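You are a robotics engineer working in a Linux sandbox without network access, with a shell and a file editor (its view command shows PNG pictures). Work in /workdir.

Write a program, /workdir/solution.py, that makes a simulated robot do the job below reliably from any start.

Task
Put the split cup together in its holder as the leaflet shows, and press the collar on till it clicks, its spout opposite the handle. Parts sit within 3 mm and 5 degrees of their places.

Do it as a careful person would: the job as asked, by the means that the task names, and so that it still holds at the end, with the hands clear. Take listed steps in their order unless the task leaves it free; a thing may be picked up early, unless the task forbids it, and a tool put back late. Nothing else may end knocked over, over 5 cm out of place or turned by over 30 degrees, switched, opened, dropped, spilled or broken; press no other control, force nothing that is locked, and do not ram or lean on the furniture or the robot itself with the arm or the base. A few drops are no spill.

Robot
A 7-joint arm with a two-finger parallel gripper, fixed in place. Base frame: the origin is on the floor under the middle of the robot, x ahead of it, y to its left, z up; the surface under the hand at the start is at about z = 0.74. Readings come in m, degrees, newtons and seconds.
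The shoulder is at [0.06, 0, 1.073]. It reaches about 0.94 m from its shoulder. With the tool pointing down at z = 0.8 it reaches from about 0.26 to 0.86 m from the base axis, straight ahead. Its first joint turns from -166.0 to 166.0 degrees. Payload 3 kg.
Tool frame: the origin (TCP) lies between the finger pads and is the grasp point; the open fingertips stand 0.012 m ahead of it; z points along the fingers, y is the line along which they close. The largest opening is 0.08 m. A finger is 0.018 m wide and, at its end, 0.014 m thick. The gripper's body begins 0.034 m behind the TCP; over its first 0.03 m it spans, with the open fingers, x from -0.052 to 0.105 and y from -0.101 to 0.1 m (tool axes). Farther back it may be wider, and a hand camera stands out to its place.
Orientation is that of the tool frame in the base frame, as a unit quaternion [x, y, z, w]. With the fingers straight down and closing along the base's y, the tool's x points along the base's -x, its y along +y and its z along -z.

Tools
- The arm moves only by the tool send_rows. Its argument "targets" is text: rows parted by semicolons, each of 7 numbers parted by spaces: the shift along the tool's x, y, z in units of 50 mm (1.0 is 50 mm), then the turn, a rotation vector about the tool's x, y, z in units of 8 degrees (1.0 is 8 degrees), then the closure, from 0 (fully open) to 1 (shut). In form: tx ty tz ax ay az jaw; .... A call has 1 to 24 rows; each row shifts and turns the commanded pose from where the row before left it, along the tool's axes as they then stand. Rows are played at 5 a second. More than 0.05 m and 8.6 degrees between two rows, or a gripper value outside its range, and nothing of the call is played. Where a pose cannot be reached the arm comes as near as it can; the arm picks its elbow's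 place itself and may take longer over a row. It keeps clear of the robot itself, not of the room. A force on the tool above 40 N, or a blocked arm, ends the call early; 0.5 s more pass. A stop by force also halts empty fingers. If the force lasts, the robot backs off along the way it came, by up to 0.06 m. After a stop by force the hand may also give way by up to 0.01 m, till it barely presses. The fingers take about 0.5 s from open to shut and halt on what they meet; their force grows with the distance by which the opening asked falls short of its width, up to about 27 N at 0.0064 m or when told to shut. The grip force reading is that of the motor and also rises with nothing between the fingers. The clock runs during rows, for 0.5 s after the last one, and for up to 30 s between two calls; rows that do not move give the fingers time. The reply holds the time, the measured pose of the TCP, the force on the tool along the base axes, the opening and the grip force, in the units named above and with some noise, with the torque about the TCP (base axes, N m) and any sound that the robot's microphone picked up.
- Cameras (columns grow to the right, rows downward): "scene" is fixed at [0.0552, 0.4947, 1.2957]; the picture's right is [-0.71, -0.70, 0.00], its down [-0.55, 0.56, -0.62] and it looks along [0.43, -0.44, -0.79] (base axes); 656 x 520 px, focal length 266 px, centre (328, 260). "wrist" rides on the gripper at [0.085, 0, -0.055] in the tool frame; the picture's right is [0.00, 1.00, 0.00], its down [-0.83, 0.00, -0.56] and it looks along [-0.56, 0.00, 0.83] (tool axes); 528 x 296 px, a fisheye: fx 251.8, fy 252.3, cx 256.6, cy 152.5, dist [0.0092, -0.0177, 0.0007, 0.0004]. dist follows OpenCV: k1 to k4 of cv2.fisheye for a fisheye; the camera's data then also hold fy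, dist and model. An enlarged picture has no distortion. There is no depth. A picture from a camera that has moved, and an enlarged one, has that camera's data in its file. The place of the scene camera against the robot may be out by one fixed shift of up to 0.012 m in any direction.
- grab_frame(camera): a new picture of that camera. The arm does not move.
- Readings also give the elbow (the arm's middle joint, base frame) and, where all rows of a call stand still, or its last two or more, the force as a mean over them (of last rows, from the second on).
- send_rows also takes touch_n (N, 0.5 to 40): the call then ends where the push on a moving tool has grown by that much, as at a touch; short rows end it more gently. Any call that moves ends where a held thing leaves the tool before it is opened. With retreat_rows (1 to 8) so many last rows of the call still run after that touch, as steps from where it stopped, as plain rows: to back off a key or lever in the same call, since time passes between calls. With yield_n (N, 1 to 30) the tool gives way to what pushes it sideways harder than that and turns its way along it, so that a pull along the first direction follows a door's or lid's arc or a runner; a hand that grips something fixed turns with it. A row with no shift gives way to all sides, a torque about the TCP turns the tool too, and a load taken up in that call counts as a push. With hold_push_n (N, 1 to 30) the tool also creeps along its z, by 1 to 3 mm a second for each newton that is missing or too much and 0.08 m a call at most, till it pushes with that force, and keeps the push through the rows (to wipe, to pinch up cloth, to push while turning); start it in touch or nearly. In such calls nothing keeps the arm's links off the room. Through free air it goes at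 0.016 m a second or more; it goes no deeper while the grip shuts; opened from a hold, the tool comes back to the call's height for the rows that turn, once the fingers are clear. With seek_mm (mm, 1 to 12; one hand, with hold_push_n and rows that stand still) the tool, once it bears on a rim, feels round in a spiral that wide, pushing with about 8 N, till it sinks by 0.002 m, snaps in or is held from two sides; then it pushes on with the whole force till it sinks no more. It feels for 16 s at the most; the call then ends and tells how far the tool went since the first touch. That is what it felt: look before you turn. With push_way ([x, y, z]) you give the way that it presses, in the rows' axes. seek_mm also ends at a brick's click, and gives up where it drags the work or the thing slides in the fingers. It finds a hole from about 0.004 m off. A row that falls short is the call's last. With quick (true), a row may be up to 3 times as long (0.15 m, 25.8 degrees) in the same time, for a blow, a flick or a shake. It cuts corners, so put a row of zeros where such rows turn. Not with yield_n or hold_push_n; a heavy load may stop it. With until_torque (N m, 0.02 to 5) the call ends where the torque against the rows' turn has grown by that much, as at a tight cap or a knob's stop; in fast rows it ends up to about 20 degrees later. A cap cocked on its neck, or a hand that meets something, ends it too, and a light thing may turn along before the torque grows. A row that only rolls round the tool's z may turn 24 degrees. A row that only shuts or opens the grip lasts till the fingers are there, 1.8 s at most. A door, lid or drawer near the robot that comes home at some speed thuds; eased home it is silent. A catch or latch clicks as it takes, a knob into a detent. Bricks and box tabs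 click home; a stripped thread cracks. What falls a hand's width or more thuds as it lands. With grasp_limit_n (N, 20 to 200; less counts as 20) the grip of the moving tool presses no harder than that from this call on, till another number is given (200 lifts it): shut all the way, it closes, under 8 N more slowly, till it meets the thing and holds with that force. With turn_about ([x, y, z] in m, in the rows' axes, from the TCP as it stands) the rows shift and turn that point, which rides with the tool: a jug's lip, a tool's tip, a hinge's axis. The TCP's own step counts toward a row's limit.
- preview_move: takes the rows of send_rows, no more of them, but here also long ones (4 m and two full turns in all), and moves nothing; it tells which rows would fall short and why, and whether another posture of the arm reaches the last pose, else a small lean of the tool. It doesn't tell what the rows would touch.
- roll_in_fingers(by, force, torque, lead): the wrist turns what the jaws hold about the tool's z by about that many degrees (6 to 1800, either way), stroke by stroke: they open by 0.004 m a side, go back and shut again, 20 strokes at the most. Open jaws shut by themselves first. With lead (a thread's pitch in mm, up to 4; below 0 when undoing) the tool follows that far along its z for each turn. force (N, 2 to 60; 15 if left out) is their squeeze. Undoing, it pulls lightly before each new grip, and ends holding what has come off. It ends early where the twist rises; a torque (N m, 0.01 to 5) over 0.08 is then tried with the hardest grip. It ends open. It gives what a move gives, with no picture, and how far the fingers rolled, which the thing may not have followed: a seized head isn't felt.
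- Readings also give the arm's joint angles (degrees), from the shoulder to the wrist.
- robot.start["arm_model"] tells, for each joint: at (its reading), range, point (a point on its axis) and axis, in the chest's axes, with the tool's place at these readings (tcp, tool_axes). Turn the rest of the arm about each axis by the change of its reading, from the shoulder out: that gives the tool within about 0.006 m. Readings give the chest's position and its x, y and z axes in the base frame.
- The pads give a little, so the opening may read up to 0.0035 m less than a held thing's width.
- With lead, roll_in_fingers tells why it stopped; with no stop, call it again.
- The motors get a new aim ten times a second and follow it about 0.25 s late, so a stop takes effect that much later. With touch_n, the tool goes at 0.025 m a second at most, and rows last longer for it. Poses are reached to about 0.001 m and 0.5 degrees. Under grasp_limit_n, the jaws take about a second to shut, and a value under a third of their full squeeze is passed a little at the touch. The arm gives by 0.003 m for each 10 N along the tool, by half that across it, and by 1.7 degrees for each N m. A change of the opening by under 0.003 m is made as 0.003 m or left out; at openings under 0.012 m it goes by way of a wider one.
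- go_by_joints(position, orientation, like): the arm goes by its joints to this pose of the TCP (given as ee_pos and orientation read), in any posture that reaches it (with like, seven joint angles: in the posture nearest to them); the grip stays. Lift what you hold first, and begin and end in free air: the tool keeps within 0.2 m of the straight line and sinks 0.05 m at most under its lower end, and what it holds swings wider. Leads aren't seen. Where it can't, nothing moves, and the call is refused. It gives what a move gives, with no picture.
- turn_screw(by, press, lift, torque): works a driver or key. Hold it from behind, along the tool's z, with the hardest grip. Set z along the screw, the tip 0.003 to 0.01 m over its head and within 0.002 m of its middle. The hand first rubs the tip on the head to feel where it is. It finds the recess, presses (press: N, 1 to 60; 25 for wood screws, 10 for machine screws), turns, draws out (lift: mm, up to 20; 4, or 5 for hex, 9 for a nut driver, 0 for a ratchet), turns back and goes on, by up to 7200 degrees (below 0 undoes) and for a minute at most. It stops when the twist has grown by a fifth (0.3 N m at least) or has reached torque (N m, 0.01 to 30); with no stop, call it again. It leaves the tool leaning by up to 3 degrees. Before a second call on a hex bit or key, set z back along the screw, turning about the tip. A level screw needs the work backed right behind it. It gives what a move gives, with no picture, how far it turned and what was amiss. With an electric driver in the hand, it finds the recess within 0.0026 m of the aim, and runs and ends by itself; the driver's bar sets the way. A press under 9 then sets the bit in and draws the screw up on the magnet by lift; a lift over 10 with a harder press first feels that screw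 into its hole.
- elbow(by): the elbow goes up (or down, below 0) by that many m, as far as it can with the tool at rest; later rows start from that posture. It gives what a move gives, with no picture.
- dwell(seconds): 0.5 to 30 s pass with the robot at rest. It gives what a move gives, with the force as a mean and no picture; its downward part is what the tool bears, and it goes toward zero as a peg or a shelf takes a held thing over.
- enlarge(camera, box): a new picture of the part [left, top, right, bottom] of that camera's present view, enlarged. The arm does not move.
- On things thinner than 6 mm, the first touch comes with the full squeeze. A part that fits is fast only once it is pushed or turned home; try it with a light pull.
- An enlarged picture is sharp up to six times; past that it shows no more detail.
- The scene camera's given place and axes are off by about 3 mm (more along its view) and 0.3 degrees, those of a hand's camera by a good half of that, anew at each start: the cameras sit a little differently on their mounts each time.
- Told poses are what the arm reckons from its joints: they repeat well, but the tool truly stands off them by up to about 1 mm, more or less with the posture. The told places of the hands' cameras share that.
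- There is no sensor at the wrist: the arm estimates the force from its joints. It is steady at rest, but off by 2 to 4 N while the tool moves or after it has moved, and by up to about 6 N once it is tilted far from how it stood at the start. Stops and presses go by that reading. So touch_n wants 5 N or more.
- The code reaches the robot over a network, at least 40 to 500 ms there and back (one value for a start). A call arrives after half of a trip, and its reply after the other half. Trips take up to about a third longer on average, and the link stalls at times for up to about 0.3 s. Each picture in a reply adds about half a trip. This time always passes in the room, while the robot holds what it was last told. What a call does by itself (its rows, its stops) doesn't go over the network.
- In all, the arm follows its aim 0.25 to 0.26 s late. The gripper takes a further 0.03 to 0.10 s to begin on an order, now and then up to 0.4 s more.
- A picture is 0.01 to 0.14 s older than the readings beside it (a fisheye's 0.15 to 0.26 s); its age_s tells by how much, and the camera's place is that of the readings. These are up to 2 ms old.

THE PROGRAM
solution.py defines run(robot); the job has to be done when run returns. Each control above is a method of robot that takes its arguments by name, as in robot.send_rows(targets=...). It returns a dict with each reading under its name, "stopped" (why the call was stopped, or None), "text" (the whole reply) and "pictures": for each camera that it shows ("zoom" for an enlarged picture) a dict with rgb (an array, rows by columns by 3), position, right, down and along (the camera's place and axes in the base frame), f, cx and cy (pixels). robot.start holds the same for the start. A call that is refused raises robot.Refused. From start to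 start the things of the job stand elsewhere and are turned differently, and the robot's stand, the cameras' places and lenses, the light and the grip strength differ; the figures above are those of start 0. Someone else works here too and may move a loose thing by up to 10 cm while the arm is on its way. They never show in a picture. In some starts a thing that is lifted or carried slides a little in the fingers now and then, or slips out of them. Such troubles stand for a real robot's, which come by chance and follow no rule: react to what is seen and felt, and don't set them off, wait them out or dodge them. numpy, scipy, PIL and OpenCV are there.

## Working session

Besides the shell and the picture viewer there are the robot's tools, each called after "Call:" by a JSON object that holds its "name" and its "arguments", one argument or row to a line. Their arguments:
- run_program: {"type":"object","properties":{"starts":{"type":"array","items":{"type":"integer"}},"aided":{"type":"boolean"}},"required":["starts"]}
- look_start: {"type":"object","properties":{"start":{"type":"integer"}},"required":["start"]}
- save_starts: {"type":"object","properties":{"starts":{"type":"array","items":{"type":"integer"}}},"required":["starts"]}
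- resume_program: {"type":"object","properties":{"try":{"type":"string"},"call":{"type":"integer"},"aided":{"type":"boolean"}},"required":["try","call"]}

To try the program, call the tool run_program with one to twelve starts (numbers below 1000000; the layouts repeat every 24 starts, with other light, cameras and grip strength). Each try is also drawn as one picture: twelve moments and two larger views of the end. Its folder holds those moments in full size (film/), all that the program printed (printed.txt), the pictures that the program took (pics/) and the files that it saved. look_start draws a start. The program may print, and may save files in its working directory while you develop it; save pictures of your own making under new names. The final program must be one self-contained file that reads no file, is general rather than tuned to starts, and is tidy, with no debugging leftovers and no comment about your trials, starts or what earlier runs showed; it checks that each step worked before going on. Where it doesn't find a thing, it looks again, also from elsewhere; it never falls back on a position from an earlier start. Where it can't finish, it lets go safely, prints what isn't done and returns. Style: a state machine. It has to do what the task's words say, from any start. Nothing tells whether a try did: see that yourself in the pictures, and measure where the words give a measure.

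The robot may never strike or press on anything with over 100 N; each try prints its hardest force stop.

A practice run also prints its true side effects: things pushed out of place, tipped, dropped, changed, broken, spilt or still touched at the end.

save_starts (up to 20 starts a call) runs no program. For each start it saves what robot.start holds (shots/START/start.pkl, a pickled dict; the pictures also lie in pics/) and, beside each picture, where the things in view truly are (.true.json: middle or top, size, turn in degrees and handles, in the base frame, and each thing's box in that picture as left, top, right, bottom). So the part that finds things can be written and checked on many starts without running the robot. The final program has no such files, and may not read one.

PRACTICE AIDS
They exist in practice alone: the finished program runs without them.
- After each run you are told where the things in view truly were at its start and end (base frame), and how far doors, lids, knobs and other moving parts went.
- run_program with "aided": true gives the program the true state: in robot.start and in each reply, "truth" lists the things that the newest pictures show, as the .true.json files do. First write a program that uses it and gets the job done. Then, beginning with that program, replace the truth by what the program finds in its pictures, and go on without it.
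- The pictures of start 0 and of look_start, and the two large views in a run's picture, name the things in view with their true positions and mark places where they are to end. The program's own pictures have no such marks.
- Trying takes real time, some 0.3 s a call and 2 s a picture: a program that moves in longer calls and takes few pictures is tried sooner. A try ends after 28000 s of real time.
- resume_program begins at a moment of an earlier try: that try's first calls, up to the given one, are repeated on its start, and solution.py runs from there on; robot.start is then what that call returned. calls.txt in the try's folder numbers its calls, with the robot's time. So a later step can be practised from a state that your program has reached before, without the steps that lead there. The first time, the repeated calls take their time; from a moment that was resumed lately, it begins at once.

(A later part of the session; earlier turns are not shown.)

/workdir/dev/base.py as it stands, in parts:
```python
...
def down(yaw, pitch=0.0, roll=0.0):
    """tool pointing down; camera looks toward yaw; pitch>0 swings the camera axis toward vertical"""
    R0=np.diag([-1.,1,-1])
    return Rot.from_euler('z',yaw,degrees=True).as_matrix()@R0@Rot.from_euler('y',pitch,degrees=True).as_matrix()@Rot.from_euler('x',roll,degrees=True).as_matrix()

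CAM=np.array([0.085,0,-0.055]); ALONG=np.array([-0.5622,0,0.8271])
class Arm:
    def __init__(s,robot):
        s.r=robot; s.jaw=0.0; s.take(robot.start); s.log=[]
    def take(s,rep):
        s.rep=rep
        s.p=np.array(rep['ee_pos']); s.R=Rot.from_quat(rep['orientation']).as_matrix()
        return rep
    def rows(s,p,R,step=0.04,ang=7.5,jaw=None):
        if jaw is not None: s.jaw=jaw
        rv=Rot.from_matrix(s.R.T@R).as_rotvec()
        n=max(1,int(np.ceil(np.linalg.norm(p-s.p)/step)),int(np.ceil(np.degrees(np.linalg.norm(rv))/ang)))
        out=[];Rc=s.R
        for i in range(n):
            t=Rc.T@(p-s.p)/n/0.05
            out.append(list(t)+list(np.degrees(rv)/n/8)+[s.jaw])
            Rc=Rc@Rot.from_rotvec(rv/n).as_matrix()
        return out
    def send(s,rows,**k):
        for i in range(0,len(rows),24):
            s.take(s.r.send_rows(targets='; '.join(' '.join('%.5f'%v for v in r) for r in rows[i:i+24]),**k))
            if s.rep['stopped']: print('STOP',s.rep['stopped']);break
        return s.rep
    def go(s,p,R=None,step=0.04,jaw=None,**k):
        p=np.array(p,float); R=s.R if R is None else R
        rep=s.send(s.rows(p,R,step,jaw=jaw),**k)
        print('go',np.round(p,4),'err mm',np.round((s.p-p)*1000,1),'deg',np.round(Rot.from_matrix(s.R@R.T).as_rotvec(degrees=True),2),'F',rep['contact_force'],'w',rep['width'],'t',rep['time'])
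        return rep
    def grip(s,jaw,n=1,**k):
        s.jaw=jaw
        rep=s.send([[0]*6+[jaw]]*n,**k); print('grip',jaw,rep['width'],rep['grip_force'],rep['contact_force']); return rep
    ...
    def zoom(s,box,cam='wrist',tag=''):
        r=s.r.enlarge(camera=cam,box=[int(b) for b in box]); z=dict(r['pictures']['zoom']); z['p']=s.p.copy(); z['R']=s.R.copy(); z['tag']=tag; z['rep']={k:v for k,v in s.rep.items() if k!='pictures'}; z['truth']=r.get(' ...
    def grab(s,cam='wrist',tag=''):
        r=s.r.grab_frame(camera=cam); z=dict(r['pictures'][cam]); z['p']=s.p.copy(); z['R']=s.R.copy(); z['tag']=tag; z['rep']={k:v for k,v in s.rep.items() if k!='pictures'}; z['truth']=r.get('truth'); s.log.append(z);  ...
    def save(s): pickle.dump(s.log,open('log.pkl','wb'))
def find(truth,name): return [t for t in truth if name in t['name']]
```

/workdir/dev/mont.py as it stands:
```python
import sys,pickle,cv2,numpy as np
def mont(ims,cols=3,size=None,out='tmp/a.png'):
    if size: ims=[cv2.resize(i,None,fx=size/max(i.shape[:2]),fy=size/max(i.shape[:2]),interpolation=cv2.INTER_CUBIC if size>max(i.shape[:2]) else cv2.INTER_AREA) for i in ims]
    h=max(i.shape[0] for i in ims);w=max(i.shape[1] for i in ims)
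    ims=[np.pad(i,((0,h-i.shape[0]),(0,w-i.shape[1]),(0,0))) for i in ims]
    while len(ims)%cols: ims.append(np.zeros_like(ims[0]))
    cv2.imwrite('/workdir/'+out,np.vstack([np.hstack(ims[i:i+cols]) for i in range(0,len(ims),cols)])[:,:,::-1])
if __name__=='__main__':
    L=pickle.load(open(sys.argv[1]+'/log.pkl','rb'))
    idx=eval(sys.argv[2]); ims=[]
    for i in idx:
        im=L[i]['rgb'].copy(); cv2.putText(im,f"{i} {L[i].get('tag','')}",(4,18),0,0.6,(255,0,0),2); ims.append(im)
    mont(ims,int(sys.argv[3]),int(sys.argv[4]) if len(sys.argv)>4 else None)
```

View /workdir/tmp/a.png

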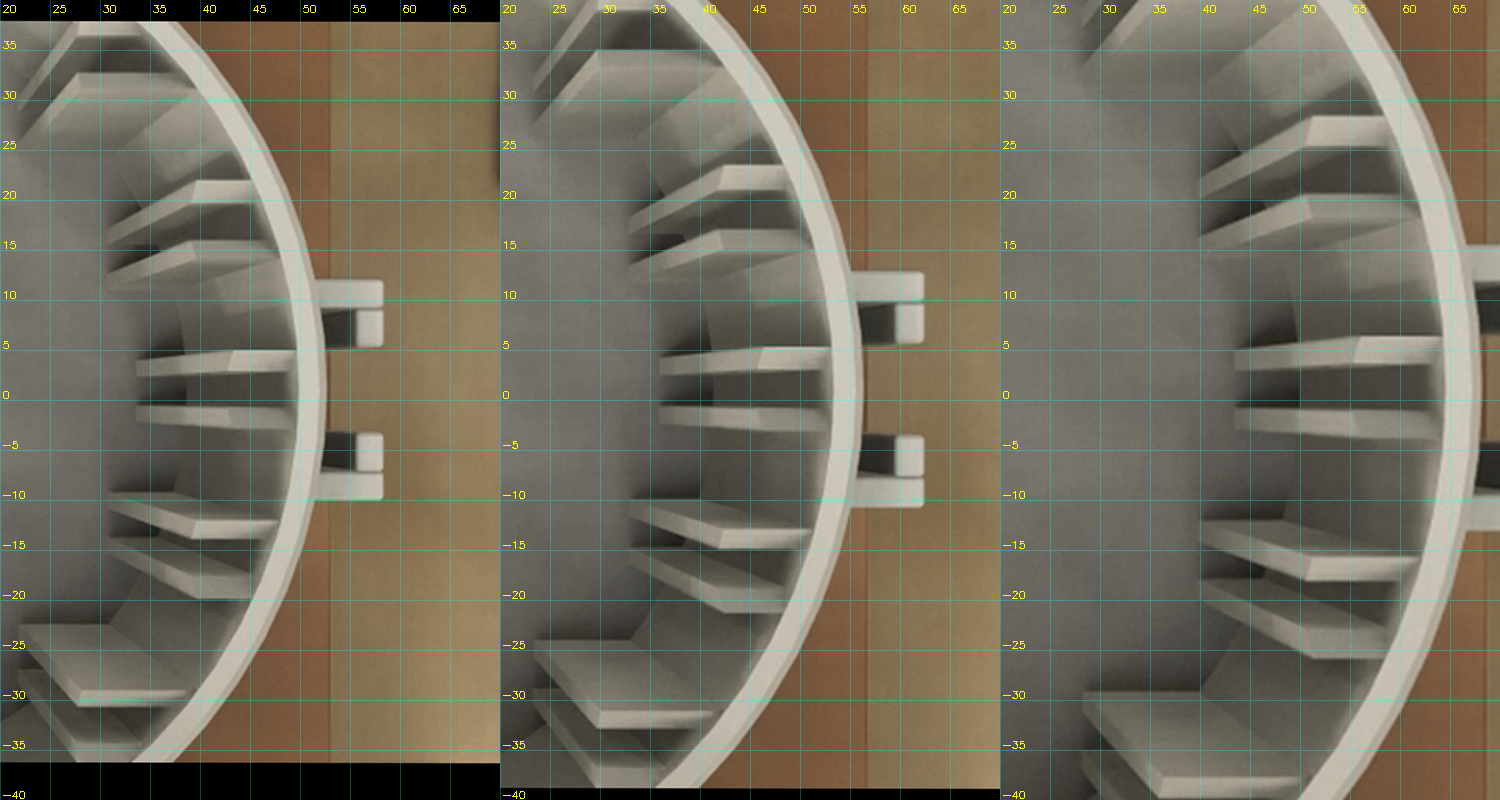

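```bash
cd /workdir && cat > dev/e2.py <<'E'
def ax(yaw):
    a=np.radians(yaw); return np.array([np.cos(a),np.sin(a),0]),np.array([-np.sin(a),np.cos(a),0])
def wrap(a,c=0,per=360): return (a-c+per/2)%per-per/2+c
def show(a,name,cam='scene'):
    z=a.grab(cam); print('   TRUTH',[(t['centre'],t['yaw'],t['tilt'],t['foot_top_z']) for t in find(z['truth'],name)]); return z
def szoom(a,pt,half=30,tag=''):
    c=a.r.start['pictures']['scene']; d=np.array(pt)-c['position']; u=c['cx']+c['f']*(d@c['right'])/(d@c['along']); v=c['cy']+c['f']*(d@c['down'])/(d@c['along'])
    u=np.clip(u,half*1.26,656-half*1.26);v=np.clip(v,half,520-half)
    a.zoom([u-half*1.26,v-half,u+half*1.26,v+half],'scene',tag)
Z=np.array([0,0,1.])
def run(robot):
    a=Arm(robot); T=robot.start['truth']
    cup=find(T,'cup body')[0]; col=find(T,'collar')[0]; han=find(T,'handle')[0]
    cy=cup['yaw']; ex,ey=ax(cy); c=np.array(cup['centre'])-0.0045*ex; c[2]=0.808
    divs=find(T,'long div')+find(T,'medium div')+find(T,'short div')
    try:
      for d,off in zip(divs,(0,0.017,-0.017,0.034,-0.034)):
        p=np.array(d['centre']); p[2]=0.804-0.004
        R=down(d['yaw'])
        a.go(p+0.06*Z,R,jaw=1-0.02/0.08); a.go(p+0.03*Z,R); a.grab(); 
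        a.go(p,R,touch_n=10); a.go(p,R)
        a.grip(1.0,2); a.grab(); szoom(a,p,tag='grip')
        a.go(p+0.03*Z,R,step=0.01); a.go(p+0.075*Z,R); show(a,d['name'],'wrist')
        R=down(cy); q=c+off*ey; q[2]=0.808+0.054
        a.go(q+0.012*Z,R); a.go(q+0.004*Z,R); show(a,d['name'],'wrist'); a.zoom([256-130,10,256+130,290],tag='above'); szoom(a,q-0.03*Z,tag='above')
        q[2]=0.808+0.014
        r=a.go(q,R,step=0.004,touch_n=8); print(r['text']); a.grab();szoom(a,c,tag='in')
        a.grip(1-0.016/0.08,2); show(a,d['name'],'wrist')
        a.go(a.p+0.025*Z,R); a.grip(1.0,2)
        q[2]=0.808+0.008
        r=a.go(q,R,step=0.004,touch_n=12); print(r['text']); show(a,d['name'],'wrist'); szoom(a,c,tag='pressed')
        a.go(a.p+0.06*Z,R)
    finally: a.save()
E
cat dev/base.py dev/e2.py > solution.py
```

```text
(no output)
```

Call:
{"name": "run_program", "arguments": {
  "starts": [0],
  "aided": true
}}

```text
start 0: the program ran to its end; ended at 121 s after 135 calls; force stops 0; side effects: none; picture: runs/006_start0/film.png
truly, at the start (base frame, m): short divider middle [0.355, 0.499, 0.775], turned -53.0 degrees; medium divider middle [0.279, 0.44, 0.775], turned -53.0 degrees; long divider middle [0.381, 0.518, 0.775], turned -53.0 degrees; medium divider middle [0.33, 0.479, 0.775], turned -53.0 degrees; short divider middle [0.304, 0.46, 0.775], turned -53.0 degrees; slide-in handle middle [0.503, 0.245, 0.756], turned -30.0 degrees; spout collar middle [0.593, 0.287, 0.752], turned -47.0 degrees; split cup body middle [0.457, 0.373, 0.777], turned -45.0 degrees; slotted block middle [0.33, 0.479, 0.751], turned -53.0 degrees; split cup leaflet middle [0.648, 0.547, 0.873], turned -39.0 degrees; drip tray middle [0.182,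 0.67, 0.747], turned -45.0 degrees; pouring strainer middle [0.058, 0.546, 0.757], turned -45.0 degrees
truly, at the end (base frame, m): short divider middle [0.478, 0.4, 0.779], turned -45.0 degrees; medium divider middle [0.466, 0.388, 0.779], turned -45.0 degrees; long divider middle [0.454, 0.377, 0.779], turned -45.0 degrees; medium divider middle [0.442, 0.364, 0.779], turned -45.0 degrees; short divider middle [0.43, 0.352, 0.779], turned -45.0 degrees; slide-in handle middle [0.503, 0.245, 0.756], turned -30.0 degrees; spout collar middle [0.593, 0.287, 0.752], turned -47.0 degrees; split cup body middle [0.457, 0.373, 0.777], turned -45.0 degrees; slotted block middle [0.33, 0.479, 0.751], turned -53.0 degrees; split cup leaflet middle [0.648, 0.547, 0.873], turned -39.0 degrees; drip tray middle [0.182, 0.67, 0.747], turned -45.0 degrees; pouring strainer middle [0.058, 0.546, 0.757], turned -45.0 degrees
.0199 t 99.7
go [0.304 0.46  0.8  ] err mm [0.9 0.7 0.3] deg [ 0.21 -0.1  -0.23] F [-0.6, 1.2, 1.3] w 0.0199 t 101.8
go [0.304 0.46  0.8  ] err mm [ 0.  -0.4 -0.8] deg [-0.21  0.36  0.28] F [-0.5, 0.4, 1.6] w 0.0199 t 102.6
grip 1.0 0.0025 26.8 [-0.3, 0.3, 1.8]
go [0.304 0.46  0.83 ] err mm [-1.2  0.3  0.8] deg [-0.05 -0.36 -0.23] F [-1.6, 1.7, 1.5] w 0.0025 t 106.0
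go [0.304 0.46  0.875] err mm [ 0.7 -0.6 -0.8] deg [-0.    0.26  0.28] F [-0.6, 2.0, 0.8] w 0.0025 t 107.1
   TRUTH [([0.478, 0.4, 0.779], -45.0, 0, [0.75, 0.808]), ([0.305, 0.459, 0.85], -53.0, 0, [0.821, 0.878])]
go [0.4298 0.3521 0.874 ] err mm [-0.2  0.2  1.1] deg [-0.09 -0.21 -0.54] F [-0.3, 0.5, -0.1] w 0.0025 t 109.0
go [0.4298 0.3521 0.866 ] err mm [-0.2 -0.1 -0.3] deg [-0.04 -0.11  0.44] F [0.6, 0.2, 0.1] w 0.0025 t 109.8
   TRUTH [([0.478, 0.4, 0.779], -45.0, 0, [0.75, 0.808]), ([0.43, 0.352, 0.841], -45.0, 0, [0.812, 0.87])]
go [0.4298 0.3521 0.822 ] err mm [ 0.1 -0.2 -0.2] deg [ 0.19  0.17 -0.03] F [-1.0, 1.6, 1.1] w 0.0025 t 113.4
time: 113.4
ee_pos: [0.4299, 0.3519, 0.8218]
orientation: [0.383, 0.924, 0.001, -0.002]
contact_force: [-1.0, 1.6, 1.1]
torque: [-0.17, -0.26, 0.18]
width: 0.0025
grip_force: 26.7
joint angles: [58.9, 20.7, -14.0, 134.8, 12.0, 25.6, 79.9]
elbow: [0.1731, 0.1487, 1.3399]
joints allow a turn about the tool's z of: [70.0, -340.0]
chest position: [0.0001, 0.0, 1.0729]
chest axes: [[1.0, 0.0, 0.0], [0.0, 1.0, 0.0], [0.0, 0.0, 1.0]]
grip 0.8 0.0163 0.1 [-0.9, 1.4, 1.1]
   TRUTH [([0.478, 0.4, 0.779], -45.0, 0, [0.75, 0.808]), ([0.43, 0.352, 0.779], -45.0, 0, [0.75, 0.808])]
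go [0.4297 0.352  0.8469] err mm [-0.3  0.3 -0.6] deg [0.19 0.17 0.08] F [-0.6, 0.5, -0.3] w 0.0163 t 116.3
grip 1.0 0.0 18.7 [-0.6, 0.4, 0.0]
go [0.4298 0.3521 0.816 ] err mm [0.1 0.3 3.5] deg [-0.19 -0.17 -0.39] F [-1.5, 0.1, 7.4] w 0.0 t 119.8
time: 119.8
ee_pos: [0.4299, 0.3524, 0.8195]
orientation: [0.386, 0.923, -0.001, 0.002]
contact_force: [-1.5, 0.1, 7.4]
torque: [-0.22, 0.06, 0.05]
width: 0.0
grip_force: 18.9
joint angles: [59.1, 21.0, -14.1, 134.7, 11.3, 25.2, 81.1]
elbow: [0.1739, 0.151, 1.3392]
joints allow a turn about the tool's z of: [70.0, -340.0]
chest position: [-0.0, -0.0001, 1.0729]
chest axes: [[1.0, 0.0, 0.0001], [0.0, 1.0, 0.0001], [-0.0001, -0.0001, 1.0]]
   TRUTH [([0.478, 0.4, 0.779], -45.0, 0, [0.75, 0.808]), ([0.43, 0.352, 0.779], -45.0, 0, [0.75, 0.808])]
go [0.4299 0.3524 0.8795] err mm [-0.6 -0.1 -3.5] deg [-0.19 -0.17  0.08] F [-1.2, 1.1, -0.6] w 0.0 t 121.3
```

```bash
cd /workdir && grep -E "^(go|grip |STOP|sound|   TRUTH)" runs/006_start0/printed.txt | cut -c1-150 | head -42; grep -i -E "sound|click|thud" runs/006_start0/printed.txt; python3 dev/mont.py runs/006_start0 "[0,1,2,4,5,6,7,8,11]" 3 528
```

```text
go [0.381 0.518 0.86 ] err mm [0.3 0.4 0.8] deg [ 0.05 -0.15 -0.08] F [-2.0, -0.6, 1.3] w 0.0201 t 2.2
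go [0.381 0.518 0.83 ] err mm [-0.5 -0.1  0.1] deg [-0.15  0.2   0.13] F [-0.1, 0.6, -0.4] w 0.0201 t 3.1
go [0.381 0.518 0.8  ] err mm [ 0.  -0.2 -0.9] deg [ 0.1  -0.05  0.13] F [1.0, 2.2, 1.3] w 0.0201 t 5.2
go [0.381 0.518 0.8  ] err mm [-0.1 -0.2  0.2] deg [ 0.15 -0.2   0.13] F [0.8, 2.0, 1.0] w 0.0201 t 6.0
grip 1.0 0.0025 26.5 [0.8, 2.0, 1.0]
go [0.381 0.518 0.83 ] err mm [0.2 0.  0.7] deg [-0.15  0.2  -0.39] F [-0.4, 1.3, 0.6] w 0.0025 t 9.0
go [0.381 0.518 0.875] err mm [-0.2 -0.5 -0.4] deg [-0.15  0.2   0.13] F [-1.1, 1.5, -1.6] w 0.0025 t 10.1
   TRUTH [([0.381, 0.518, 0.849], -53.0, 0, [0.821, 0.878])]
go [0.4538 0.3762 0.874 ] err mm [ 0.2  0.6 -0.6] deg [ 0.36 -0.03 -0.03] F [-0.5, 1.2, 0.4] w 0.0025 t 11.7
go [0.4538 0.3762 0.866 ] err mm [-0.1 -0.1  0.1] deg [-0.41 -0.08 -0.03] F [-1.5, 1.0, 1.0] w 0.0025 t 12.6
   TRUTH [([0.454, 0.376, 0.841], -45.0, 0, [0.812, 0.87])]
go [0.4538 0.3762 0.822 ] err mm [0.4 0.  0.3] deg [ 0.17 -0.19 -0.03] F [0.1, 2.2, -1.4] w 0.0025 t 16.4
grip 0.8 0.0163 0.2 [0.0, 2.3, -1.0]
   TRUTH [([0.454, 0.377, 0.779], -45.0, 0, [0.75, 0.808])]
go [0.4541 0.3761 0.8474] err mm [-0.4 -0.2 -1. ] deg [ 0.11 -0.04 -0.03] F [-0.2, 2.7, 1.0] w 0.0163 t 19.0
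grip 1.0 0.0 18.5 [-0.2, 2.5, 1.6]
go [0.4538 0.3762 0.816 ] err mm [-0.   0.   3.5] deg [ 0.17 -0.19 -0.03] F [-0.1, 2.4, 5.6] w 0.0 t 22.5
   TRUTH [([0.454, 0.377, 0.779], -45.0, 0, [0.75, 0.808])]
go [0.4538 0.3762 0.8795] err mm [-0.2 -0.4 -4.2] deg [-0.17  0.19 -0.03] F [0.2, 0.0, -0.3] w 0.0 t 24.0
go [0.279 0.44  0.86 ] err mm [-0.8 -0.8  0.7] deg [ 0.1  -0.05  0.02] F [0.3, 2.2, -0.1] w 0.0199 t 25.7
go [0.279 0.44  0.83 ] err mm [0.6 0.4 0.2] deg [-0.    0.26  0.18] F [-0.1, 0.2, 1.7] w 0.0199 t 26.5
go [0.279 0.44  0.8  ] err mm [ 0.6 -0.5 -0.1] deg [-0.05  0.41  0.18] F [-2.0, 1.1, -0.8] w 0.0199 t 28.6
go [0.279 0.44  0.8  ] err mm [-0.5  0.2 -0.3] deg [-0.1  -0.46 -0.23] F [-1.3, 1.2, -0.4] w 0.0199 t 29.5
grip 1.0 0.0025 26.9 [-1.2, 1.9, -0.2]
go [0.279 0.44  0.83 ] err mm [-0.4 -0.5  0.1] deg [0.41 0.05 0.18] F [-1.7, 2.4, 0.9] w 0.0025 t 32.5
go [0.279 0.44  0.875] err mm [0.4 0.5 0.2] deg [-0.36  0.05 -0.23] F [0.4, 0.6, -0.7] w 0.0025 t 33.6
   TRUTH [([0.279, 0.44, 0.85], -53.0, 0, [0.821, 0.879]), ([0.33, 0.479, 0.775], -53.0, 0, [0.746, 0.804])]
go [0.4658 0.3882 0.874 ] err mm [-0.   0.4 -0.1] deg [ 0.36 -0.03 -0.13] F [-1.1, 0.7, 0.6] w 0.0025 t 35.5
go [0.4658 0.3882 0.866 ] err mm [-0.3  0.3  0.2] deg [-0.41 -0.08  0.33] F [0.6, 0.5, 0.4] w 0.0025 t 36.3
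   TRUTH [([0.466, 0.389, 0.841], -45.0, 0, [0.812, 0.87]), ([0.33, 0.479, 0.775], -53.0, 0, [0.746, 0.804])]
go [0.4658 0.3882 0.822 ] err mm [ 0.5 -0.2 -0.6] deg [ 0.21 -0.09 -0.18] F [-0.8, -0.5, 1.2] w 0.0025 t 40.1
grip 0.8 0.0163 0.1 [-0.7, -0.2, 1.1]
   TRUTH [([0.466, 0.388, 0.779], -45.0, 0, [0.75, 0.808]), ([0.33, 0.479, 0.775], -53.0, 0, [0.746, 0.804])]
go [0.4663 0.388  0.8466] err mm [-0.2  0.  -0.4] deg [-0.23  0.34 -0.03] F [-2.0, 0.1, 0.3] w 0.0163 t 43.0
grip 1.0 0.0 18.7 [-2.1, 0.1, 0.2]
go [0.4658 0.3882 0.816 ] err mm [0.8 0.3 3.5] deg [ 0.32 -0.13 -0.18] F [-1.3, 2.3, 9.0] w 0.0 t 46.5
   TRUTH [([0.466, 0.388, 0.779], -45.0, 1, [0.75, 0.808]), ([0.33, 0.479, 0.775], -53.0, 0, [0.746, 0.804])]
go [0.4666 0.3885 0.8795] err mm [-1.3  0.1 -3.9] deg [-0.51 -0.04 -0.18] F [-0.9, 1.4, -0.1] w 0.0 t 48.0
go [0.33  0.479 0.86 ] err mm [ 0.2 -1.   0.5] deg [ 0.   -0.26  0.43] F [-0.3, -0.8, 0.6] w 0.0199 t 49.7
go [0.33  0.479 0.83 ] err mm [-0.3  0.1  0.4] deg [0.2  0.15 0.02] F [0.0, 1.6, 1.4] w 0.0199 t 50.5
go [0.33  0.479 0.8  ] err mm [0.4 0.9 0.1] deg [-0.26 -0.   -0.39] F [-1.6, 0.0, 0.7] w 0.0199 t 52.6
go [0.33  0.479 0.8  ] err mm [-0.4 -0.4 -0.2] deg [0.15 0.31 0.13] F [-0.9, -0.6, 1.6] w 0.0199 t 53.5
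```

View /workdir/tmp/a.png

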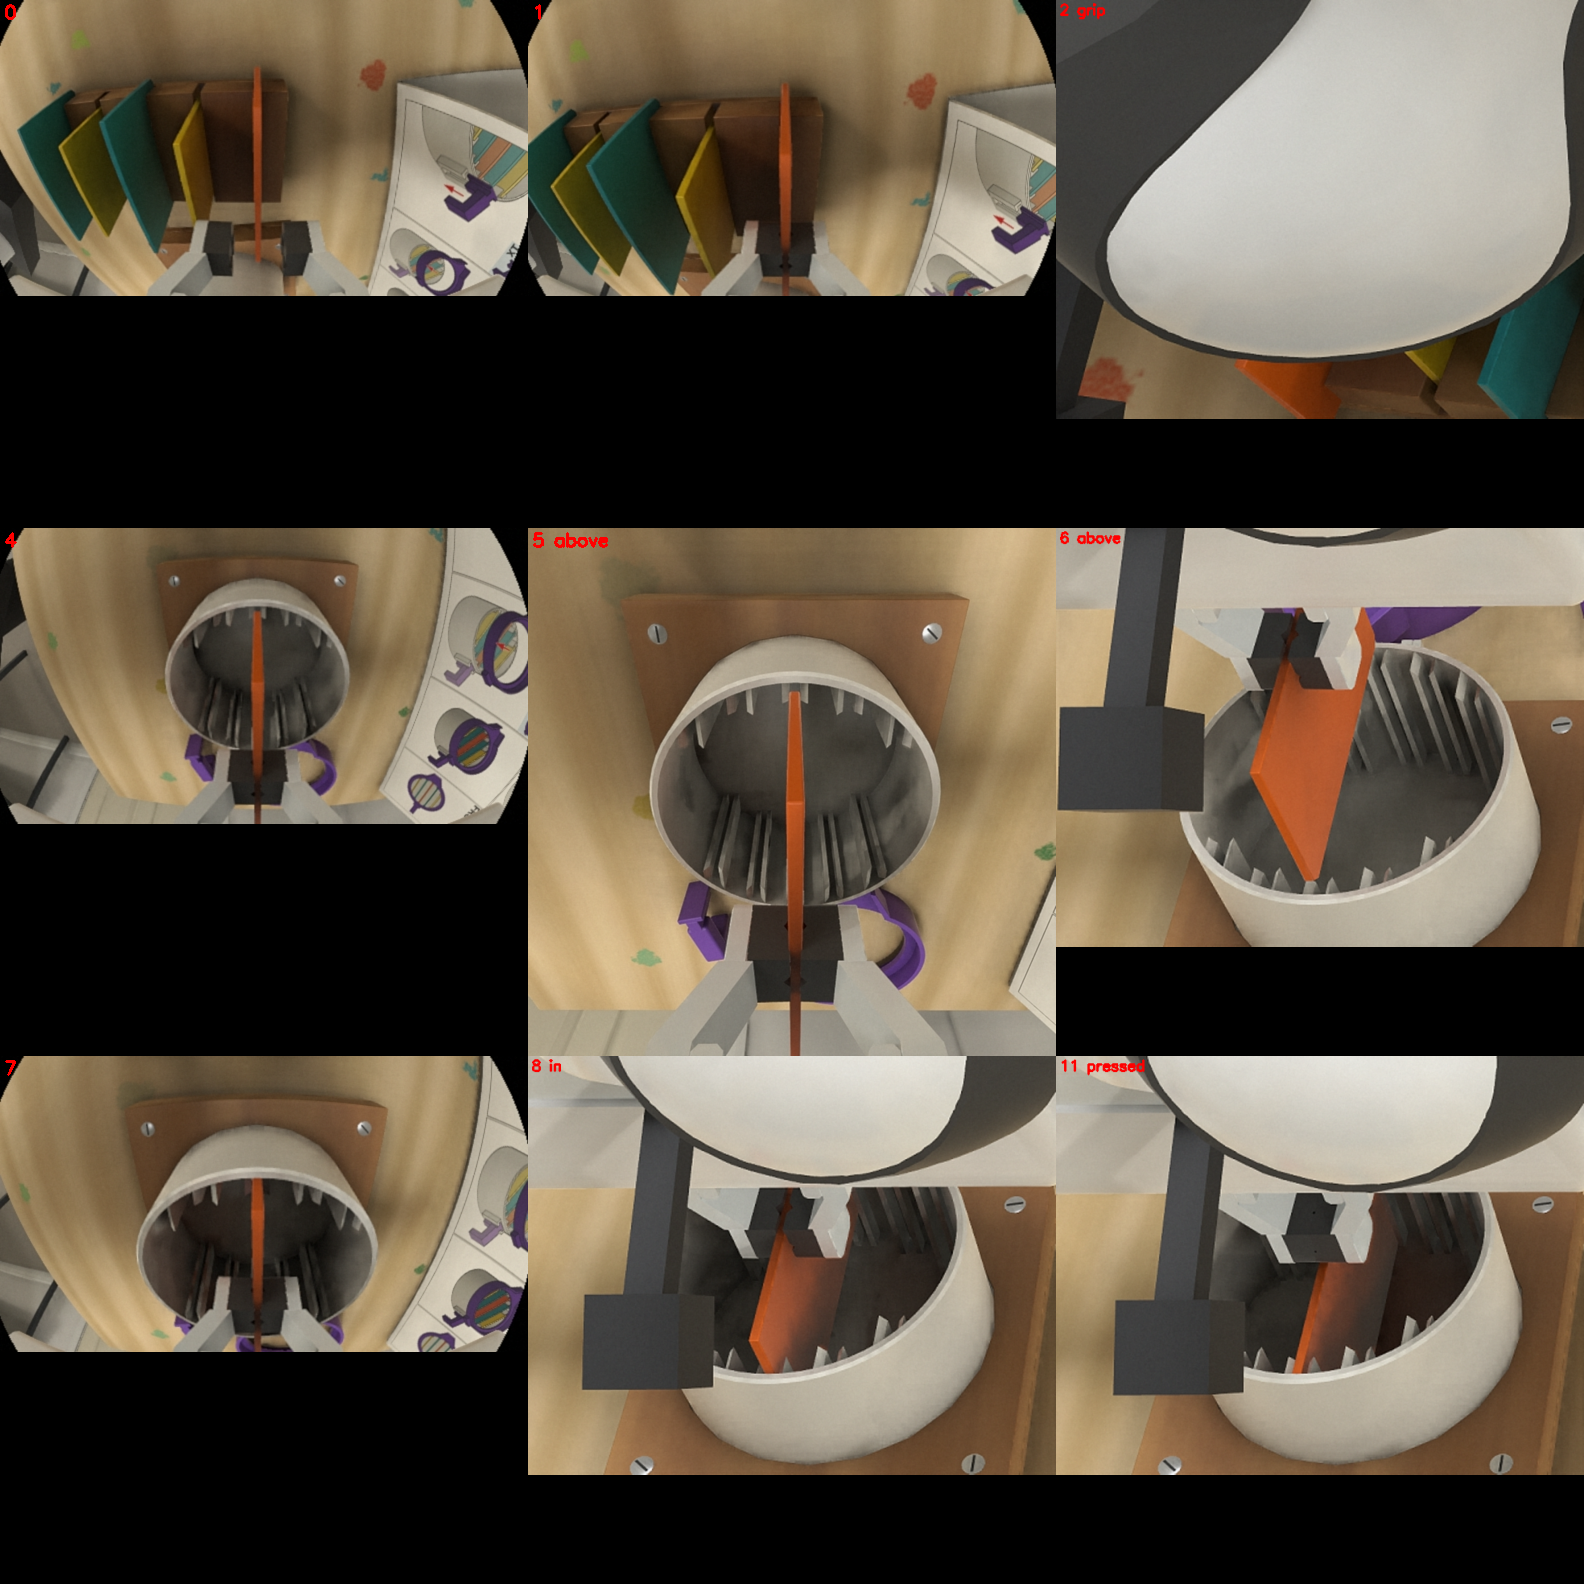

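```bash
cd /workdir && python3 - <<'E'
s=open('dev/base.py').read()
s=s.replace("s.take(robot.start); s.log=[]","s.take(robot.start); s.log=[]; s.cp=s.p.copy(); s.cR=s.R.copy()")
s=s.replace("rv=Rot.from_matrix(s.R.T@R).as_rotvec()","rv=Rot.from_matrix(s.cR.T@R).as_rotvec()").replace("np.linalg.norm(p-s.p)/step","np.linalg.norm(p-s.cp)/step").replace("Rc=s.R\n","Rc=s.cR\n").replace("Rc.T@(p-s.p)","Rc.T@(p-s.cp)")
s=s.replace("R=s.R if R is None else R","R=s.cR if R is None else R")
s=s.replace("rep=s.send(s.rows(p,R,step,jaw=jaw),**k)\n","rep=s.send(s.rows(p,R,step,jaw=jaw),**k)\n        s.cp,s.cR=(s.p.copy(),s.R.copy()) if rep['stopped'] else (p,R)\n")
s=s.replace("'t',rep['time'])","'t',rep['time'],{k:v for k,v in rep.items() if k not in KNOWN})")
s=s.replace("class Arm:","KNOWN=['stopped', 'text', 'time', 'ee_pos', 'orientation', 'contact_force', 'mean force', 'torque', 'width', 'grip_force', 'joint angles', 'elbow', \"joints allow a turn about the tool's z of\", 'chest position', 'chest axes', 'truth', 'pictures']\nclass Arm:")
e=open('dev/e2.py').read()
s+=e[:e.index('def run')]
open('dev/base.py','w').write(s)
E
cat > dev/e3.py <<'E'
def run(robot):
    a=Arm(robot); T=a.grab('scene')['truth']+a.grab()['truth']
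    cy=-45; ex,ey=ax(cy); c=np.array([0.4538,0.3762,0.808])
    try:
        hy=-30; hx,_=ax(hy); h=np.array([0.503,0.245,0.772])
        g=h+hx*0.003; g[2]=0.770
        R=down(hy)
        a.go(g+0.12*Z,R,jaw=0.5); a.go(g+0.04*Z,R); a.grab(); a.go(g,R,step=0.02); a.grip(1,2); a.grab()
        a.go(g+0.08*Z,R); show(a,'handle','wrist')
        R=down(cy); q=c+ex*(0.0545+0.0227+0.003); q[2]=0.797+0.030
        a.go(q+0.03*Z,R); a.go(q+0.004*Z,R); show(a,'handle','wrist'); a.zoom([256-70,140,256+70,280],tag='above'); szoom(a,q-0.02*Z,20,tag='above')
        r=a.go(q-0.04*Z,R,step=0.004,touch_n=8); print(r['text']);  show(a,'handle','wrist'); szoom(a,q-0.02*Z,20,tag='in')
        a.grip(1,2)
        a.go(a.cp+0.002*Z)
    finally: a.save()
E
cat dev/base.py dev/e3.py > solution.py; tail -3 runs/006_start0/calls.txt
```

```text
133 119.9 s grab_frame
134 120.2 s enlarge
135 121.3 s send_rows
```

Call:
{"name": "resume_program", "arguments": {
  "try": "runs/006_start0",
  "call": 135,
  "aided": true
}}

```text
start 0: the program crashed; ended at 132 s after 14 calls; force stops 0; side effects: split handle is still touched; picture: runs/007_start0/film.png
truly, at the start (base frame, m): short divider middle [0.355, 0.499, 0.775], turned -53.0 degrees; medium divider middle [0.279, 0.44, 0.775], turned -53.0 degrees; long divider middle [0.381, 0.518, 0.775], turned -53.0 degrees; medium divider middle [0.33, 0.479, 0.775], turned -53.0 degrees; short divider middle [0.304, 0.46, 0.775], turned -53.0 degrees; slide-in handle middle [0.503, 0.245, 0.756], turned -30.0 degrees; spout collar middle [0.593, 0.287, 0.752], turned -47.0 degrees; split cup body middle [0.457, 0.373, 0.777], turned -45.0 degrees; slotted block middle [0.33, 0.479, 0.751], turned -53.0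 degrees; split cup leaflet middle [0.648, 0.547, 0.873], turned -39.0 degrees; drip tray middle [0.182, 0.67, 0.747], turned -45.0 degrees; pouring strainer middle [0.058, 0.546, 0.757], turned -45.0 degrees
truly, at the end (base frame, m): short divider middle [0.478, 0.4, 0.779], turned -45.0 degrees; medium divider middle [0.466, 0.388, 0.779], turned -45.0 degrees; long divider middle [0.454, 0.377, 0.779], turned -45.0 degrees; medium divider middle [0.442, 0.364, 0.779], turned -45.0 degrees; short divider middle [0.43, 0.352, 0.779], turned -45.0 degrees; slide-in handle middle [0.509, 0.322, 0.815], turned -45.0 degrees; spout collar middle [0.593, 0.287, 0.752], turned -47.0 degrees; split cup body middle [0.457, 0.373, 0.777], turned -45.0 degrees; slotted block middle [0.33, 0.479, 0.751], turned -53.0 degrees; split cup leaflet middle [0.648, 0.547, 0.873], turned -39.0 degrees
go [0.5056 0.2435 0.89  ] err mm [ 0.7 -0.3 -0.1] deg [0.14 0.08 0.09] F [-0.2, -0.1, 0.1] w 0.0401 t 123.6 {}
go [0.5056 0.2435 0.81  ] err mm [0.2 0.4 0.2] deg [0.14 0.08 0.09] F [0.5, 1.6, -0.2] w 0.0401 t 124.7 {}
go [0.5056 0.2435 0.77  ] err mm [ 0.4  0.5 -0.6] deg [0.14 0.08 0.09] F [0.3, 0.6, -0.6] w 0.0401 t 126.2 {}
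grip 1 0.0135 27.3 [-0.6, 0.6, -0.6]
go [0.5056 0.2435 0.85  ] err mm [-0.3  0.2 -0.2] deg [0.14 0.08 0.09] F [-0.6, 1.9, -2.2] w 0.0135 t 128.7 {}
   TRUTH [([0.504, 0.245, 0.835], -30.0, 1, [0.818, 0.851])]
go [0.5105 0.3195 0.857 ] err mm [0.5 0.3 0.3] deg [ 0.3   0.12 -0.03] F [2.7, 1.0, 0.0] w 0.0135 t 130.2 {}
go [0.5105 0.3195 0.831 ] err mm [0.7 0.6 0.4] deg [ 0.21 -0.09 -0.03] F [-0.1, 0.3, 0.4] w 0.0135 t 131.1 {}
   TRUTH [([0.509, 0.322, 0.816], -45.0, 1, [0.799, 0.832])]
Traceback (most recent call last):
  File "solution.py", line 71, in run
    a.go(q+0.03*Z,R); a.go(q+0.004*Z,R); show(a,'handle','wrist'); a.zoom([256-70,140,256+70,280],tag='above'); szoom(a,q-0.02*Z,20,tag='above')
                                                                                                                ~~~~~^^^^^^^^^^^^^^^^^^^^^^^^^^^
  File "solution.py", line 57, in szoom
    c=a.r.start['pictures']['scene']; d=np.array(pt)-c['position']; u=c['cx']+c['f']*(d@c['right'])/(d@c['along']); v=c['cy']+c['f']*(d@c['down'])/(d@c['along'])
      ~~~~~~~~~~~~~~~~~~~~~^^^^^^^^^
KeyError: 'scene'
```

```bash
cd /workdir && sed -i "s/c=a.r.start\['pictures'\]\['scene'\]; /a.sc=getattr(a,'sc',None) or a.r.grab_frame(camera='scene')['pictures']['scene']; c=a.sc; /" dev/base.py && cat dev/base.py dev/e3.py > solution.py
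```

```text
(no output)
```

Call:
{"name": "resume_program", "arguments": {
  "try": "runs/006_start0",
  "call": 135,
  "aided": true
}}

```text
start 0: the program ran to its end; ended at 138 s after 21 calls; force stops 0; side effects: split handle is still touched; picture: runs/008_start0/film.png
truly, at the start (base frame, m): short divider middle [0.355, 0.499, 0.775], turned -53.0 degrees; medium divider middle [0.279, 0.44, 0.775], turned -53.0 degrees; long divider middle [0.381, 0.518, 0.775], turned -53.0 degrees; medium divider middle [0.33, 0.479, 0.775], turned -53.0 degrees; short divider middle [0.304, 0.46, 0.775], turned -53.0 degrees; slide-in handle middle [0.503, 0.245, 0.756], turned -30.0 degrees; spout collar middle [0.593, 0.287, 0.752], turned -47.0 degrees; split cup body middle [0.457, 0.373, 0.777], turned -45.0 degrees; slotted block middle [0.33, 0.479, 0.751], turned -53.0 degrees; split cup leaflet middle [0.648, 0.547, 0.873], turned -39.0 degrees; drip tray middle [0.182, 0.67, 0.747], turned -45.0 degrees; pouring strainer middle [0.058, 0.546, 0.757], turned -45.0 degrees
truly, at the end (base frame, m): short divider middle [0.479, 0.4, 0.779], turned -45.0 degrees; medium divider middle [0.466, 0.388, 0.779], turned -45.0 degrees; long divider middle [0.454, 0.376, 0.779], turned -45.0 degrees; medium divider middle [0.443, 0.364, 0.779], turned -45.0 degrees; short divider middle [0.43, 0.352, 0.779], turned -45.0 degrees; slide-in handle middle [0.509, 0.322, 0.785], turned -45.0 degrees; spout collar middle [0.593, 0.287, 0.752], turned -47.0 degrees; split cup body middle [0.457, 0.373, 0.777], turned -45.0 degrees; slotted block middle [0.33, 0.479, 0.751], turned -53.0 degrees; split cup leaflet middle [0.648,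 0.547, 0.873], turned -39.0 degrees
go [0.5056 0.2435 0.89  ] err mm [ 0.7 -0.3 -0.1] deg [0.14 0.08 0.09] F [-0.2, -0.1, 0.1] w 0.0401 t 123.6 {}
go [0.5056 0.2435 0.81  ] err mm [0.2 0.4 0.2] deg [0.14 0.08 0.09] F [0.5, 1.6, -0.2] w 0.0401 t 124.7 {}
go [0.5056 0.2435 0.77  ] err mm [ 0.4  0.5 -0.6] deg [0.14 0.08 0.09] F [0.3, 0.6, -0.6] w 0.0401 t 126.2 {}
grip 1 0.0135 27.3 [-0.6, 0.6, -0.6]
go [0.5056 0.2435 0.85  ] err mm [-0.3  0.2 -0.2] deg [0.14 0.08 0.09] F [-0.6, 1.8, -2.2] w 0.0135 t 128.7 {}
   TRUTH [([0.504, 0.246, 0.836], -30.0, 1, [0.82, 0.853])]
go [0.5105 0.3195 0.857 ] err mm [0.5 0.3 0.3] deg [ 0.3   0.12 -0.03] F [2.6, 1.0, -0.1] w 0.0135 t 130.2 {}
go [0.5105 0.3195 0.831 ] err mm [ 0.2  0.5 -0.2] deg [ 0.26  0.02 -0.03] F [-0.2, 0.6, 0.3] w 0.0135 t 131.2 {}
   TRUTH [([0.509, 0.322, 0.817], -45.0, 1, [0.801, 0.834])]
STOP stopped in row 11: the force on the tool changed by as much as was asked; the commanded pose now lies on the row's line, as far along as the tool got
go [0.5105 0.3195 0.787 ] err mm [ 0.3 -0.1  9.5] deg [ 0.26  0.02 -0.03] F [0.9, 0.4, 1.3] w 0.0135 t 135.1 {'stopped in row 11': "the force on the tool changed by as much as was asked; the commanded pose now lies on the row's line, as far along as the tool got"}
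time: 135.1
ee_pos: [0.5108, 0.3194, 0.7965]
orientation: [0.383, 0.924, 0.002, -0.001]
contact_force: [0.9, 0.4, 1.3]
torque: [-0.3, -0.15, -0.1]
width: 0.0135
grip_force: 26.7
joint angles: [52.6, 29.4, -15.9, 125.4, 17.6, 27.0, 67.9]
elbow: [0.2141, 0.1649, 1.3089]
joints allow a turn about the tool's z of: [80.0, -330.0]
chest position: [0.0001, 0.0, 1.0729]
chest axes: [[1.0, 0.0, 0.0], [0.0, 1.0, 0.0], [0.0, 0.0, 1.0]]
stopped in row 11: the force on the tool changed by as much as was asked; the commanded pose now lies on the row's line, as far along as the tool got
   TRUTH [([0.509, 0.322, 0.783], -45.0, 1, [0.767, 0.799])]
grip 1 0.0135 27.2 [1.1, -0.1, 1.2]
go [0.5108 0.3194 0.7985] err mm [-0.2 -0.3 -0.1] deg [-0.04 -0.11 -0.  ] F [0.8, -0.1, 0.8] w 0.0135 t 137.5 {}
```

```bash
cd /workdir && tail -2 runs/008_start0/calls.txt; cat > dev/e4.py <<'E'
def run(robot):
    a=Arm(robot); a.jaw=1
    cy=-45; ex,ey=ax(cy); c=np.array([0.4538,0.3762,0.808])
    try:
        a.go(a.cp-0.003*Z,step=0.002,touch_n=12); a.grip(0.6,2); a.go(a.cp+0.05*Z); show(a,'handle','wrist')
        ky=-47; kx,kyv=ax(ky); k=np.array([0.593,0.287,0.764])+0.0042*kx
        g=k-0.055*kyv; g[2]=0.764+0.012-0.009
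        R=down(ky)
        a.go(g+0.10*Z,R,jaw=0.75); a.go(g+0.02*Z,R); a.grab(); a.go(g-0.01*Z,R,step=0.004,touch_n=6); a.go(g); a.grip(1,2); a.grab(); szoom(a,k,30,'grip')
        a.go(g+0.08*Z,R); show(a,'collar','wrist'); a.zoom([200,60,480,290],tag='held')
        R=down(cy); q=c-0.055*ey; q[2]=0.808+0.027
        a.go(q+0.02*Z,R); a.go(q+0.004*Z,R); show(a,'collar','wrist'); a.zoom([200,60,480,290],tag='above'); szoom(a,c,30,tag='above')
        r=a.go(q-0.02*Z,R,step=0.002,touch_n=8); print(r['text']);  show(a,'collar','wrist'); szoom(a,c,30,tag='on')
        a.grip(0.8,2); a.go(a.cp+0.03*Z); show(a,'collar','wrist'); szoom(a,c,30,tag='free')
        q=c+0.05*Z
        a.go(q,R,jaw=1-0.066/0.08); a.grip(a.jaw,2)
        r=a.go(q-0.05*Z,R,step=0.002,touch_n=6); print(r['text']); show(a,'collar','wrist'); szoom(a,c,30,tag='touch')
        for i in range(8):
            r=a.go(a.cp-0.001*Z); 
        show(a,'collar','wrist'); szoom(a,c,30,tag='pressed')
        a.go(a.cp+0.06*Z);show(a,'collar','wrist'); szoom(a,c,30,tag='end')
    finally: a.save()
E
cat dev/base.py dev/e4.py > solution.py
```

```text
155 136.6 s send_rows
156 137.5 s send_rows
```

Call:
{"name": "resume_program", "arguments": {
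  "try": "runs/008_start0",
  "call": 156,
  "aided": true
}}

```text
start 0: the program ran to its end; ended at 175 s after 46 calls; force stops 0; side effects: none; picture: runs/009_start0/film.png
truly, at the start (base frame, m): short divider middle [0.355, 0.499, 0.775], turned -53.0 degrees; medium divider middle [0.279, 0.44, 0.775], turned -53.0 degrees; long divider middle [0.381, 0.518, 0.775], turned -53.0 degrees; medium divider middle [0.33, 0.479, 0.775], turned -53.0 degrees; short divider middle [0.304, 0.46, 0.775], turned -53.0 degrees; slide-in handle middle [0.503, 0.245, 0.756], turned -30.0 degrees; spout collar middle [0.593, 0.287, 0.752], turned -47.0 degrees; split cup body middle [0.457, 0.373, 0.777], turned -45.0 degrees; slotted block middle [0.33, 0.479, 0.751], turned -53.0 degrees; split cup leaflet middle [0.648, 0.547, 0.873], turned -39.0 degrees; drip tray middle [0.182, 0.67, 0.747], turned -45.0 degrees; pouring strainer middle [0.058, 0.546, 0.757], turned -45.0 degrees
truly, at the end (base frame, m): short divider middle [0.478, 0.401, 0.779], turned -45.0 degrees; medium divider middle [0.466, 0.389, 0.779], turned -45.0 degrees; long divider middle [0.454, 0.377, 0.779], turned -45.0 degrees; medium divider middle [0.442, 0.364, 0.779], turned -45.0 degrees; short divider middle [0.43, 0.353, 0.779], turned -45.0 degrees; slide-in handle middle [0.509, 0.323, 0.782], turned -45.0 degrees; spout collar middle [0.451, 0.379, 0.813], turned -45.0 degrees; split cup body middle [0.457, 0.374, 0.777], turned -45.0 degrees; slotted block middle [0.33, 0.479, 0.751], turned -53.0 degrees; split cup leaflet middle [0.648, 0.547, 0.873], turned -39.0 degrees; drip tray middle [0.182, 0.67, 0.747], turned -45.0 degrees; pouring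 strainer middle [0.058, 0.546, 0.757], turned -45.0 degrees
]
go [0.4152 0.3376 0.8622] err mm [-0.3  0.5 -0.7] deg [0. 0. 0.] F [0.0, 2.6, -2.4] w 0.0158 t 158.3 {}
   TRUTH [([0.451, 0.38, 0.813], -45.0, 0, [0.801, 0.825])]
go [0.4538 0.3762 0.858 ] err mm [-0.2  1.1 -0.2] deg [-0.08  0.41  0.08] F [-0.7, 0.6, 0.6] w 0.0663 t 159.8 {}
grip 0.17499999999999993 0.0663 0.1 [-1.1, 0.6, 0.2]
STOP stopped in row 19: the force on the tool changed by as much as was asked; the commanded pose now lies on the row's line, as far along as the tool got
go [0.4538 0.3762 0.808 ] err mm [ 0.2  0.5 17.6] deg [0.09 0.21 0.08] F [0.2, 0.7, 1.8] w 0.0663 t 165.4 {'stopped in row 19': "the force on the tool changed by as much as was asked; the commanded pose now lies on the row's line, as far along as the tool got"}
time: 165.4
ee_pos: [0.454, 0.3767, 0.8256]
orientation: [0.382, 0.924, 0.0, -0.002]
contact_force: [0.2, 0.7, 1.8]
torque: [-0.29, -0.09, -0.03]
width: 0.0663
grip_force: 0.0
joint angles: [60.3, 24.4, -15.6, 127.7, 13.4, 29.5, 79.2]
elbow: [0.1802, 0.165, 1.328]
joints allow a turn about the tool's z of: [70.0, -340.0]
chest position: [0.0001, 0.0, 1.0729]
chest axes: [[1.0, 0.0, 0.0], [0.0, 1.0, 0.0], [0.0, 0.0, 1.0]]
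stopped in row 19: the force on the tool changed by as much as was asked; the commanded pose now lies on the row's line, as far along as the tool got
   TRUTH [([0.451, 0.38, 0.813], -45.0, 0, [0.801, 0.825])]
go [0.454  0.3767 0.8246] err mm [0.1 0.  1. ] deg [0. 0. 0.] F [-0.2, 0.5, 3.4] w 0.0661 t 166.7 {}
go [0.454  0.3767 0.8236] err mm [-0.1 -0.2  1.9] deg [-0.04 -0.11  0.  ] F [0.8, 1.4, 5.4] w 0.0661 t 167.6 {}
go [0.454  0.3767 0.8226] err mm [0.1 0.  2.9] deg [-0.04 -0.11  0.  ] F [-1.1, 0.1, 8.4] w 0.0661 t 168.5 {}
go [0.454  0.3767 0.8216] err mm [0.  0.  3.8] deg [-0.04 -0.11 -0.11] F [0.0, 0.6, 10.0] w 0.0661 t 169.3 {}
go [0.454  0.3767 0.8206] err mm [0.1 0.  4.8] deg [-0.04 -0.11 -0.11] F [-0.6, 0.3, 11.9] w 0.0661 t 170.2 {}
go [0.454  0.3767 0.8196] err mm [0.1 0.  5.8] deg [-0.04 -0.11 -0.11] F [-1.1, -0.3, 14.1] w 0.0661 t 171.0 {}
go [0.454  0.3767 0.8186] err mm [0.2 0.  6.7] deg [-0.04 -0.11 -0.11] F [-1.7, -0.8, 16.5] w 0.0661 t 171.9 {}
go [0.454  0.3767 0.8176] err mm [0.2 0.1 7.7] deg [ 0.02 -0.26 -0.11] F [-2.4, -1.4, 18.8] w 0.0661 t 172.8 {}
   TRUTH [([0.452, 0.38, 0.813], -45.0, 0, [0.801, 0.825])]
go [0.454  0.3767 0.8776] err mm [-0.8  0.1 -0.1] deg [-0.04 -0.11  0.  ] F [-0.8, -0.1, -1.2] w 0.0663 t 174.4 {}
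   TRUTH [([0.451, 0.379, 0.813], -45.0, 0, [0.801, 0.825])]
```

```bash
cd /workdir && grep -E "^(go|grip |STOP|sound|   TRUTH)" runs/009_start0/printed.txt | cut -c1-130 | head -24; grep -i -E "sound|click|thud" runs/009_start0/printed.txt; python3 dev/mont.py runs/009_start0 "[2,3,5,7,8,10,12,14,18]" 3 440
```

```text
go [0.5107 0.3192 0.7954] err mm [0.  0.1 1.2] deg [0.04 0.11 0.  ] F [-0.1, -1.1, 3.0] w 0.0135 t 138.5 {}
grip 0.6 0.0325 0.0 [-0.8, 0.5, 0.0]
go [0.5107 0.3192 0.8454] err mm [-0.1  0.9 -0.1] deg [0.04 0.11 0.  ] F [0.8, 1.7, 0.6] w 0.0325 t 140.9 {}
   TRUTH [([0.509, 0.322, 0.782], -45.0, 2, [0.766, 0.799])]
go [0.5556 0.2464 0.867 ] err mm [0.4 0.7 0. ] deg [0.03 0.36 0.08] F [0.3, 2.2, -0.8] w 0.0203 t 142.4 {}
go [0.5556 0.2464 0.787 ] err mm [ 0.3  0.2 -0.1] deg [-0.01  0.26 -0.03] F [-0.4, 0.5, -1.2] w 0.0203 t 143.4 {}
go [0.5556 0.2464 0.757 ] err mm [ 0.1  1.1 -0.4] deg [-0.01  0.26 -0.03] F [0.2, 0.5, 1.8] w 0.0203 t 145.9 {}
go [0.5556 0.2464 0.767 ] err mm [-0.2  1.1 -1. ] deg [-0.01  0.26 -0.03] F [0.1, 1.1, 1.0] w 0.0203 t 146.8 {}
grip 1 0.003 26.8 [0.0, 1.0, 0.8]
go [0.5556 0.2464 0.847 ] err mm [-0.2  0.7 -1.1] deg [-0.07  0.41 -0.03] F [1.3, 0.8, -0.4] w 0.0029 t 149.8 {}
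   TRUTH [([0.593, 0.288, 0.826], -47.0, 1, [0.813, 0.839])]
go [0.4149 0.3373 0.855 ] err mm [-0.3  0.7  0.3] deg [0.03 0.36 0.08] F [-0.6, 2.0, -0.4] w 0.0029 t 152.1 {}
go [0.4149 0.3373 0.839 ] err mm [-0.1 -0.2 -0.6] deg [-0.02  0.26 -0.03] F [0.6, 1.7, -0.3] w 0.0029 t 152.9 {}
   TRUTH [([0.45, 0.379, 0.819], -45.0, 1, [0.806, 0.832])]
STOP stopped in row 7: the force on the tool changed by as much as was asked; the commanded pose now lies on the row's line, as fa
go [0.4149 0.3373 0.815 ] err mm [ 0.3  0.3 17.2] deg [-0.02  0.26  0.08] F [0.2, 1.0, 3.7] w 0.0029 t 155.7 {'stopped in row 7': 
   TRUTH [([0.451, 0.38, 0.814], -45.0, 1, [0.801, 0.826])]
grip 0.8 0.0158 0.1 [0.6, 1.7, 1.2]
go [0.4152 0.3376 0.8622] err mm [-0.3  0.5 -0.7] deg [0. 0. 0.] F [0.0, 2.6, -2.4] w 0.0158 t 158.3 {}
   TRUTH [([0.451, 0.38, 0.813], -45.0, 0, [0.801, 0.825])]
go [0.4538 0.3762 0.858 ] err mm [-0.2  1.1 -0.2] deg [-0.08  0.41  0.08] F [-0.7, 0.6, 0.6] w 0.0663 t 159.8 {}
grip 0.17499999999999993 0.0663 0.1 [-1.1, 0.6, 0.2]
STOP stopped in row 19: the force on the tool changed by as much as was asked; the commanded pose now lies on the row's line, as f
go [0.4538 0.3762 0.808 ] err mm [ 0.2  0.5 17.6] deg [0.09 0.21 0.08] F [0.2, 0.7, 1.8] w 0.0663 t 165.4 {'stopped in row 19': "t
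```

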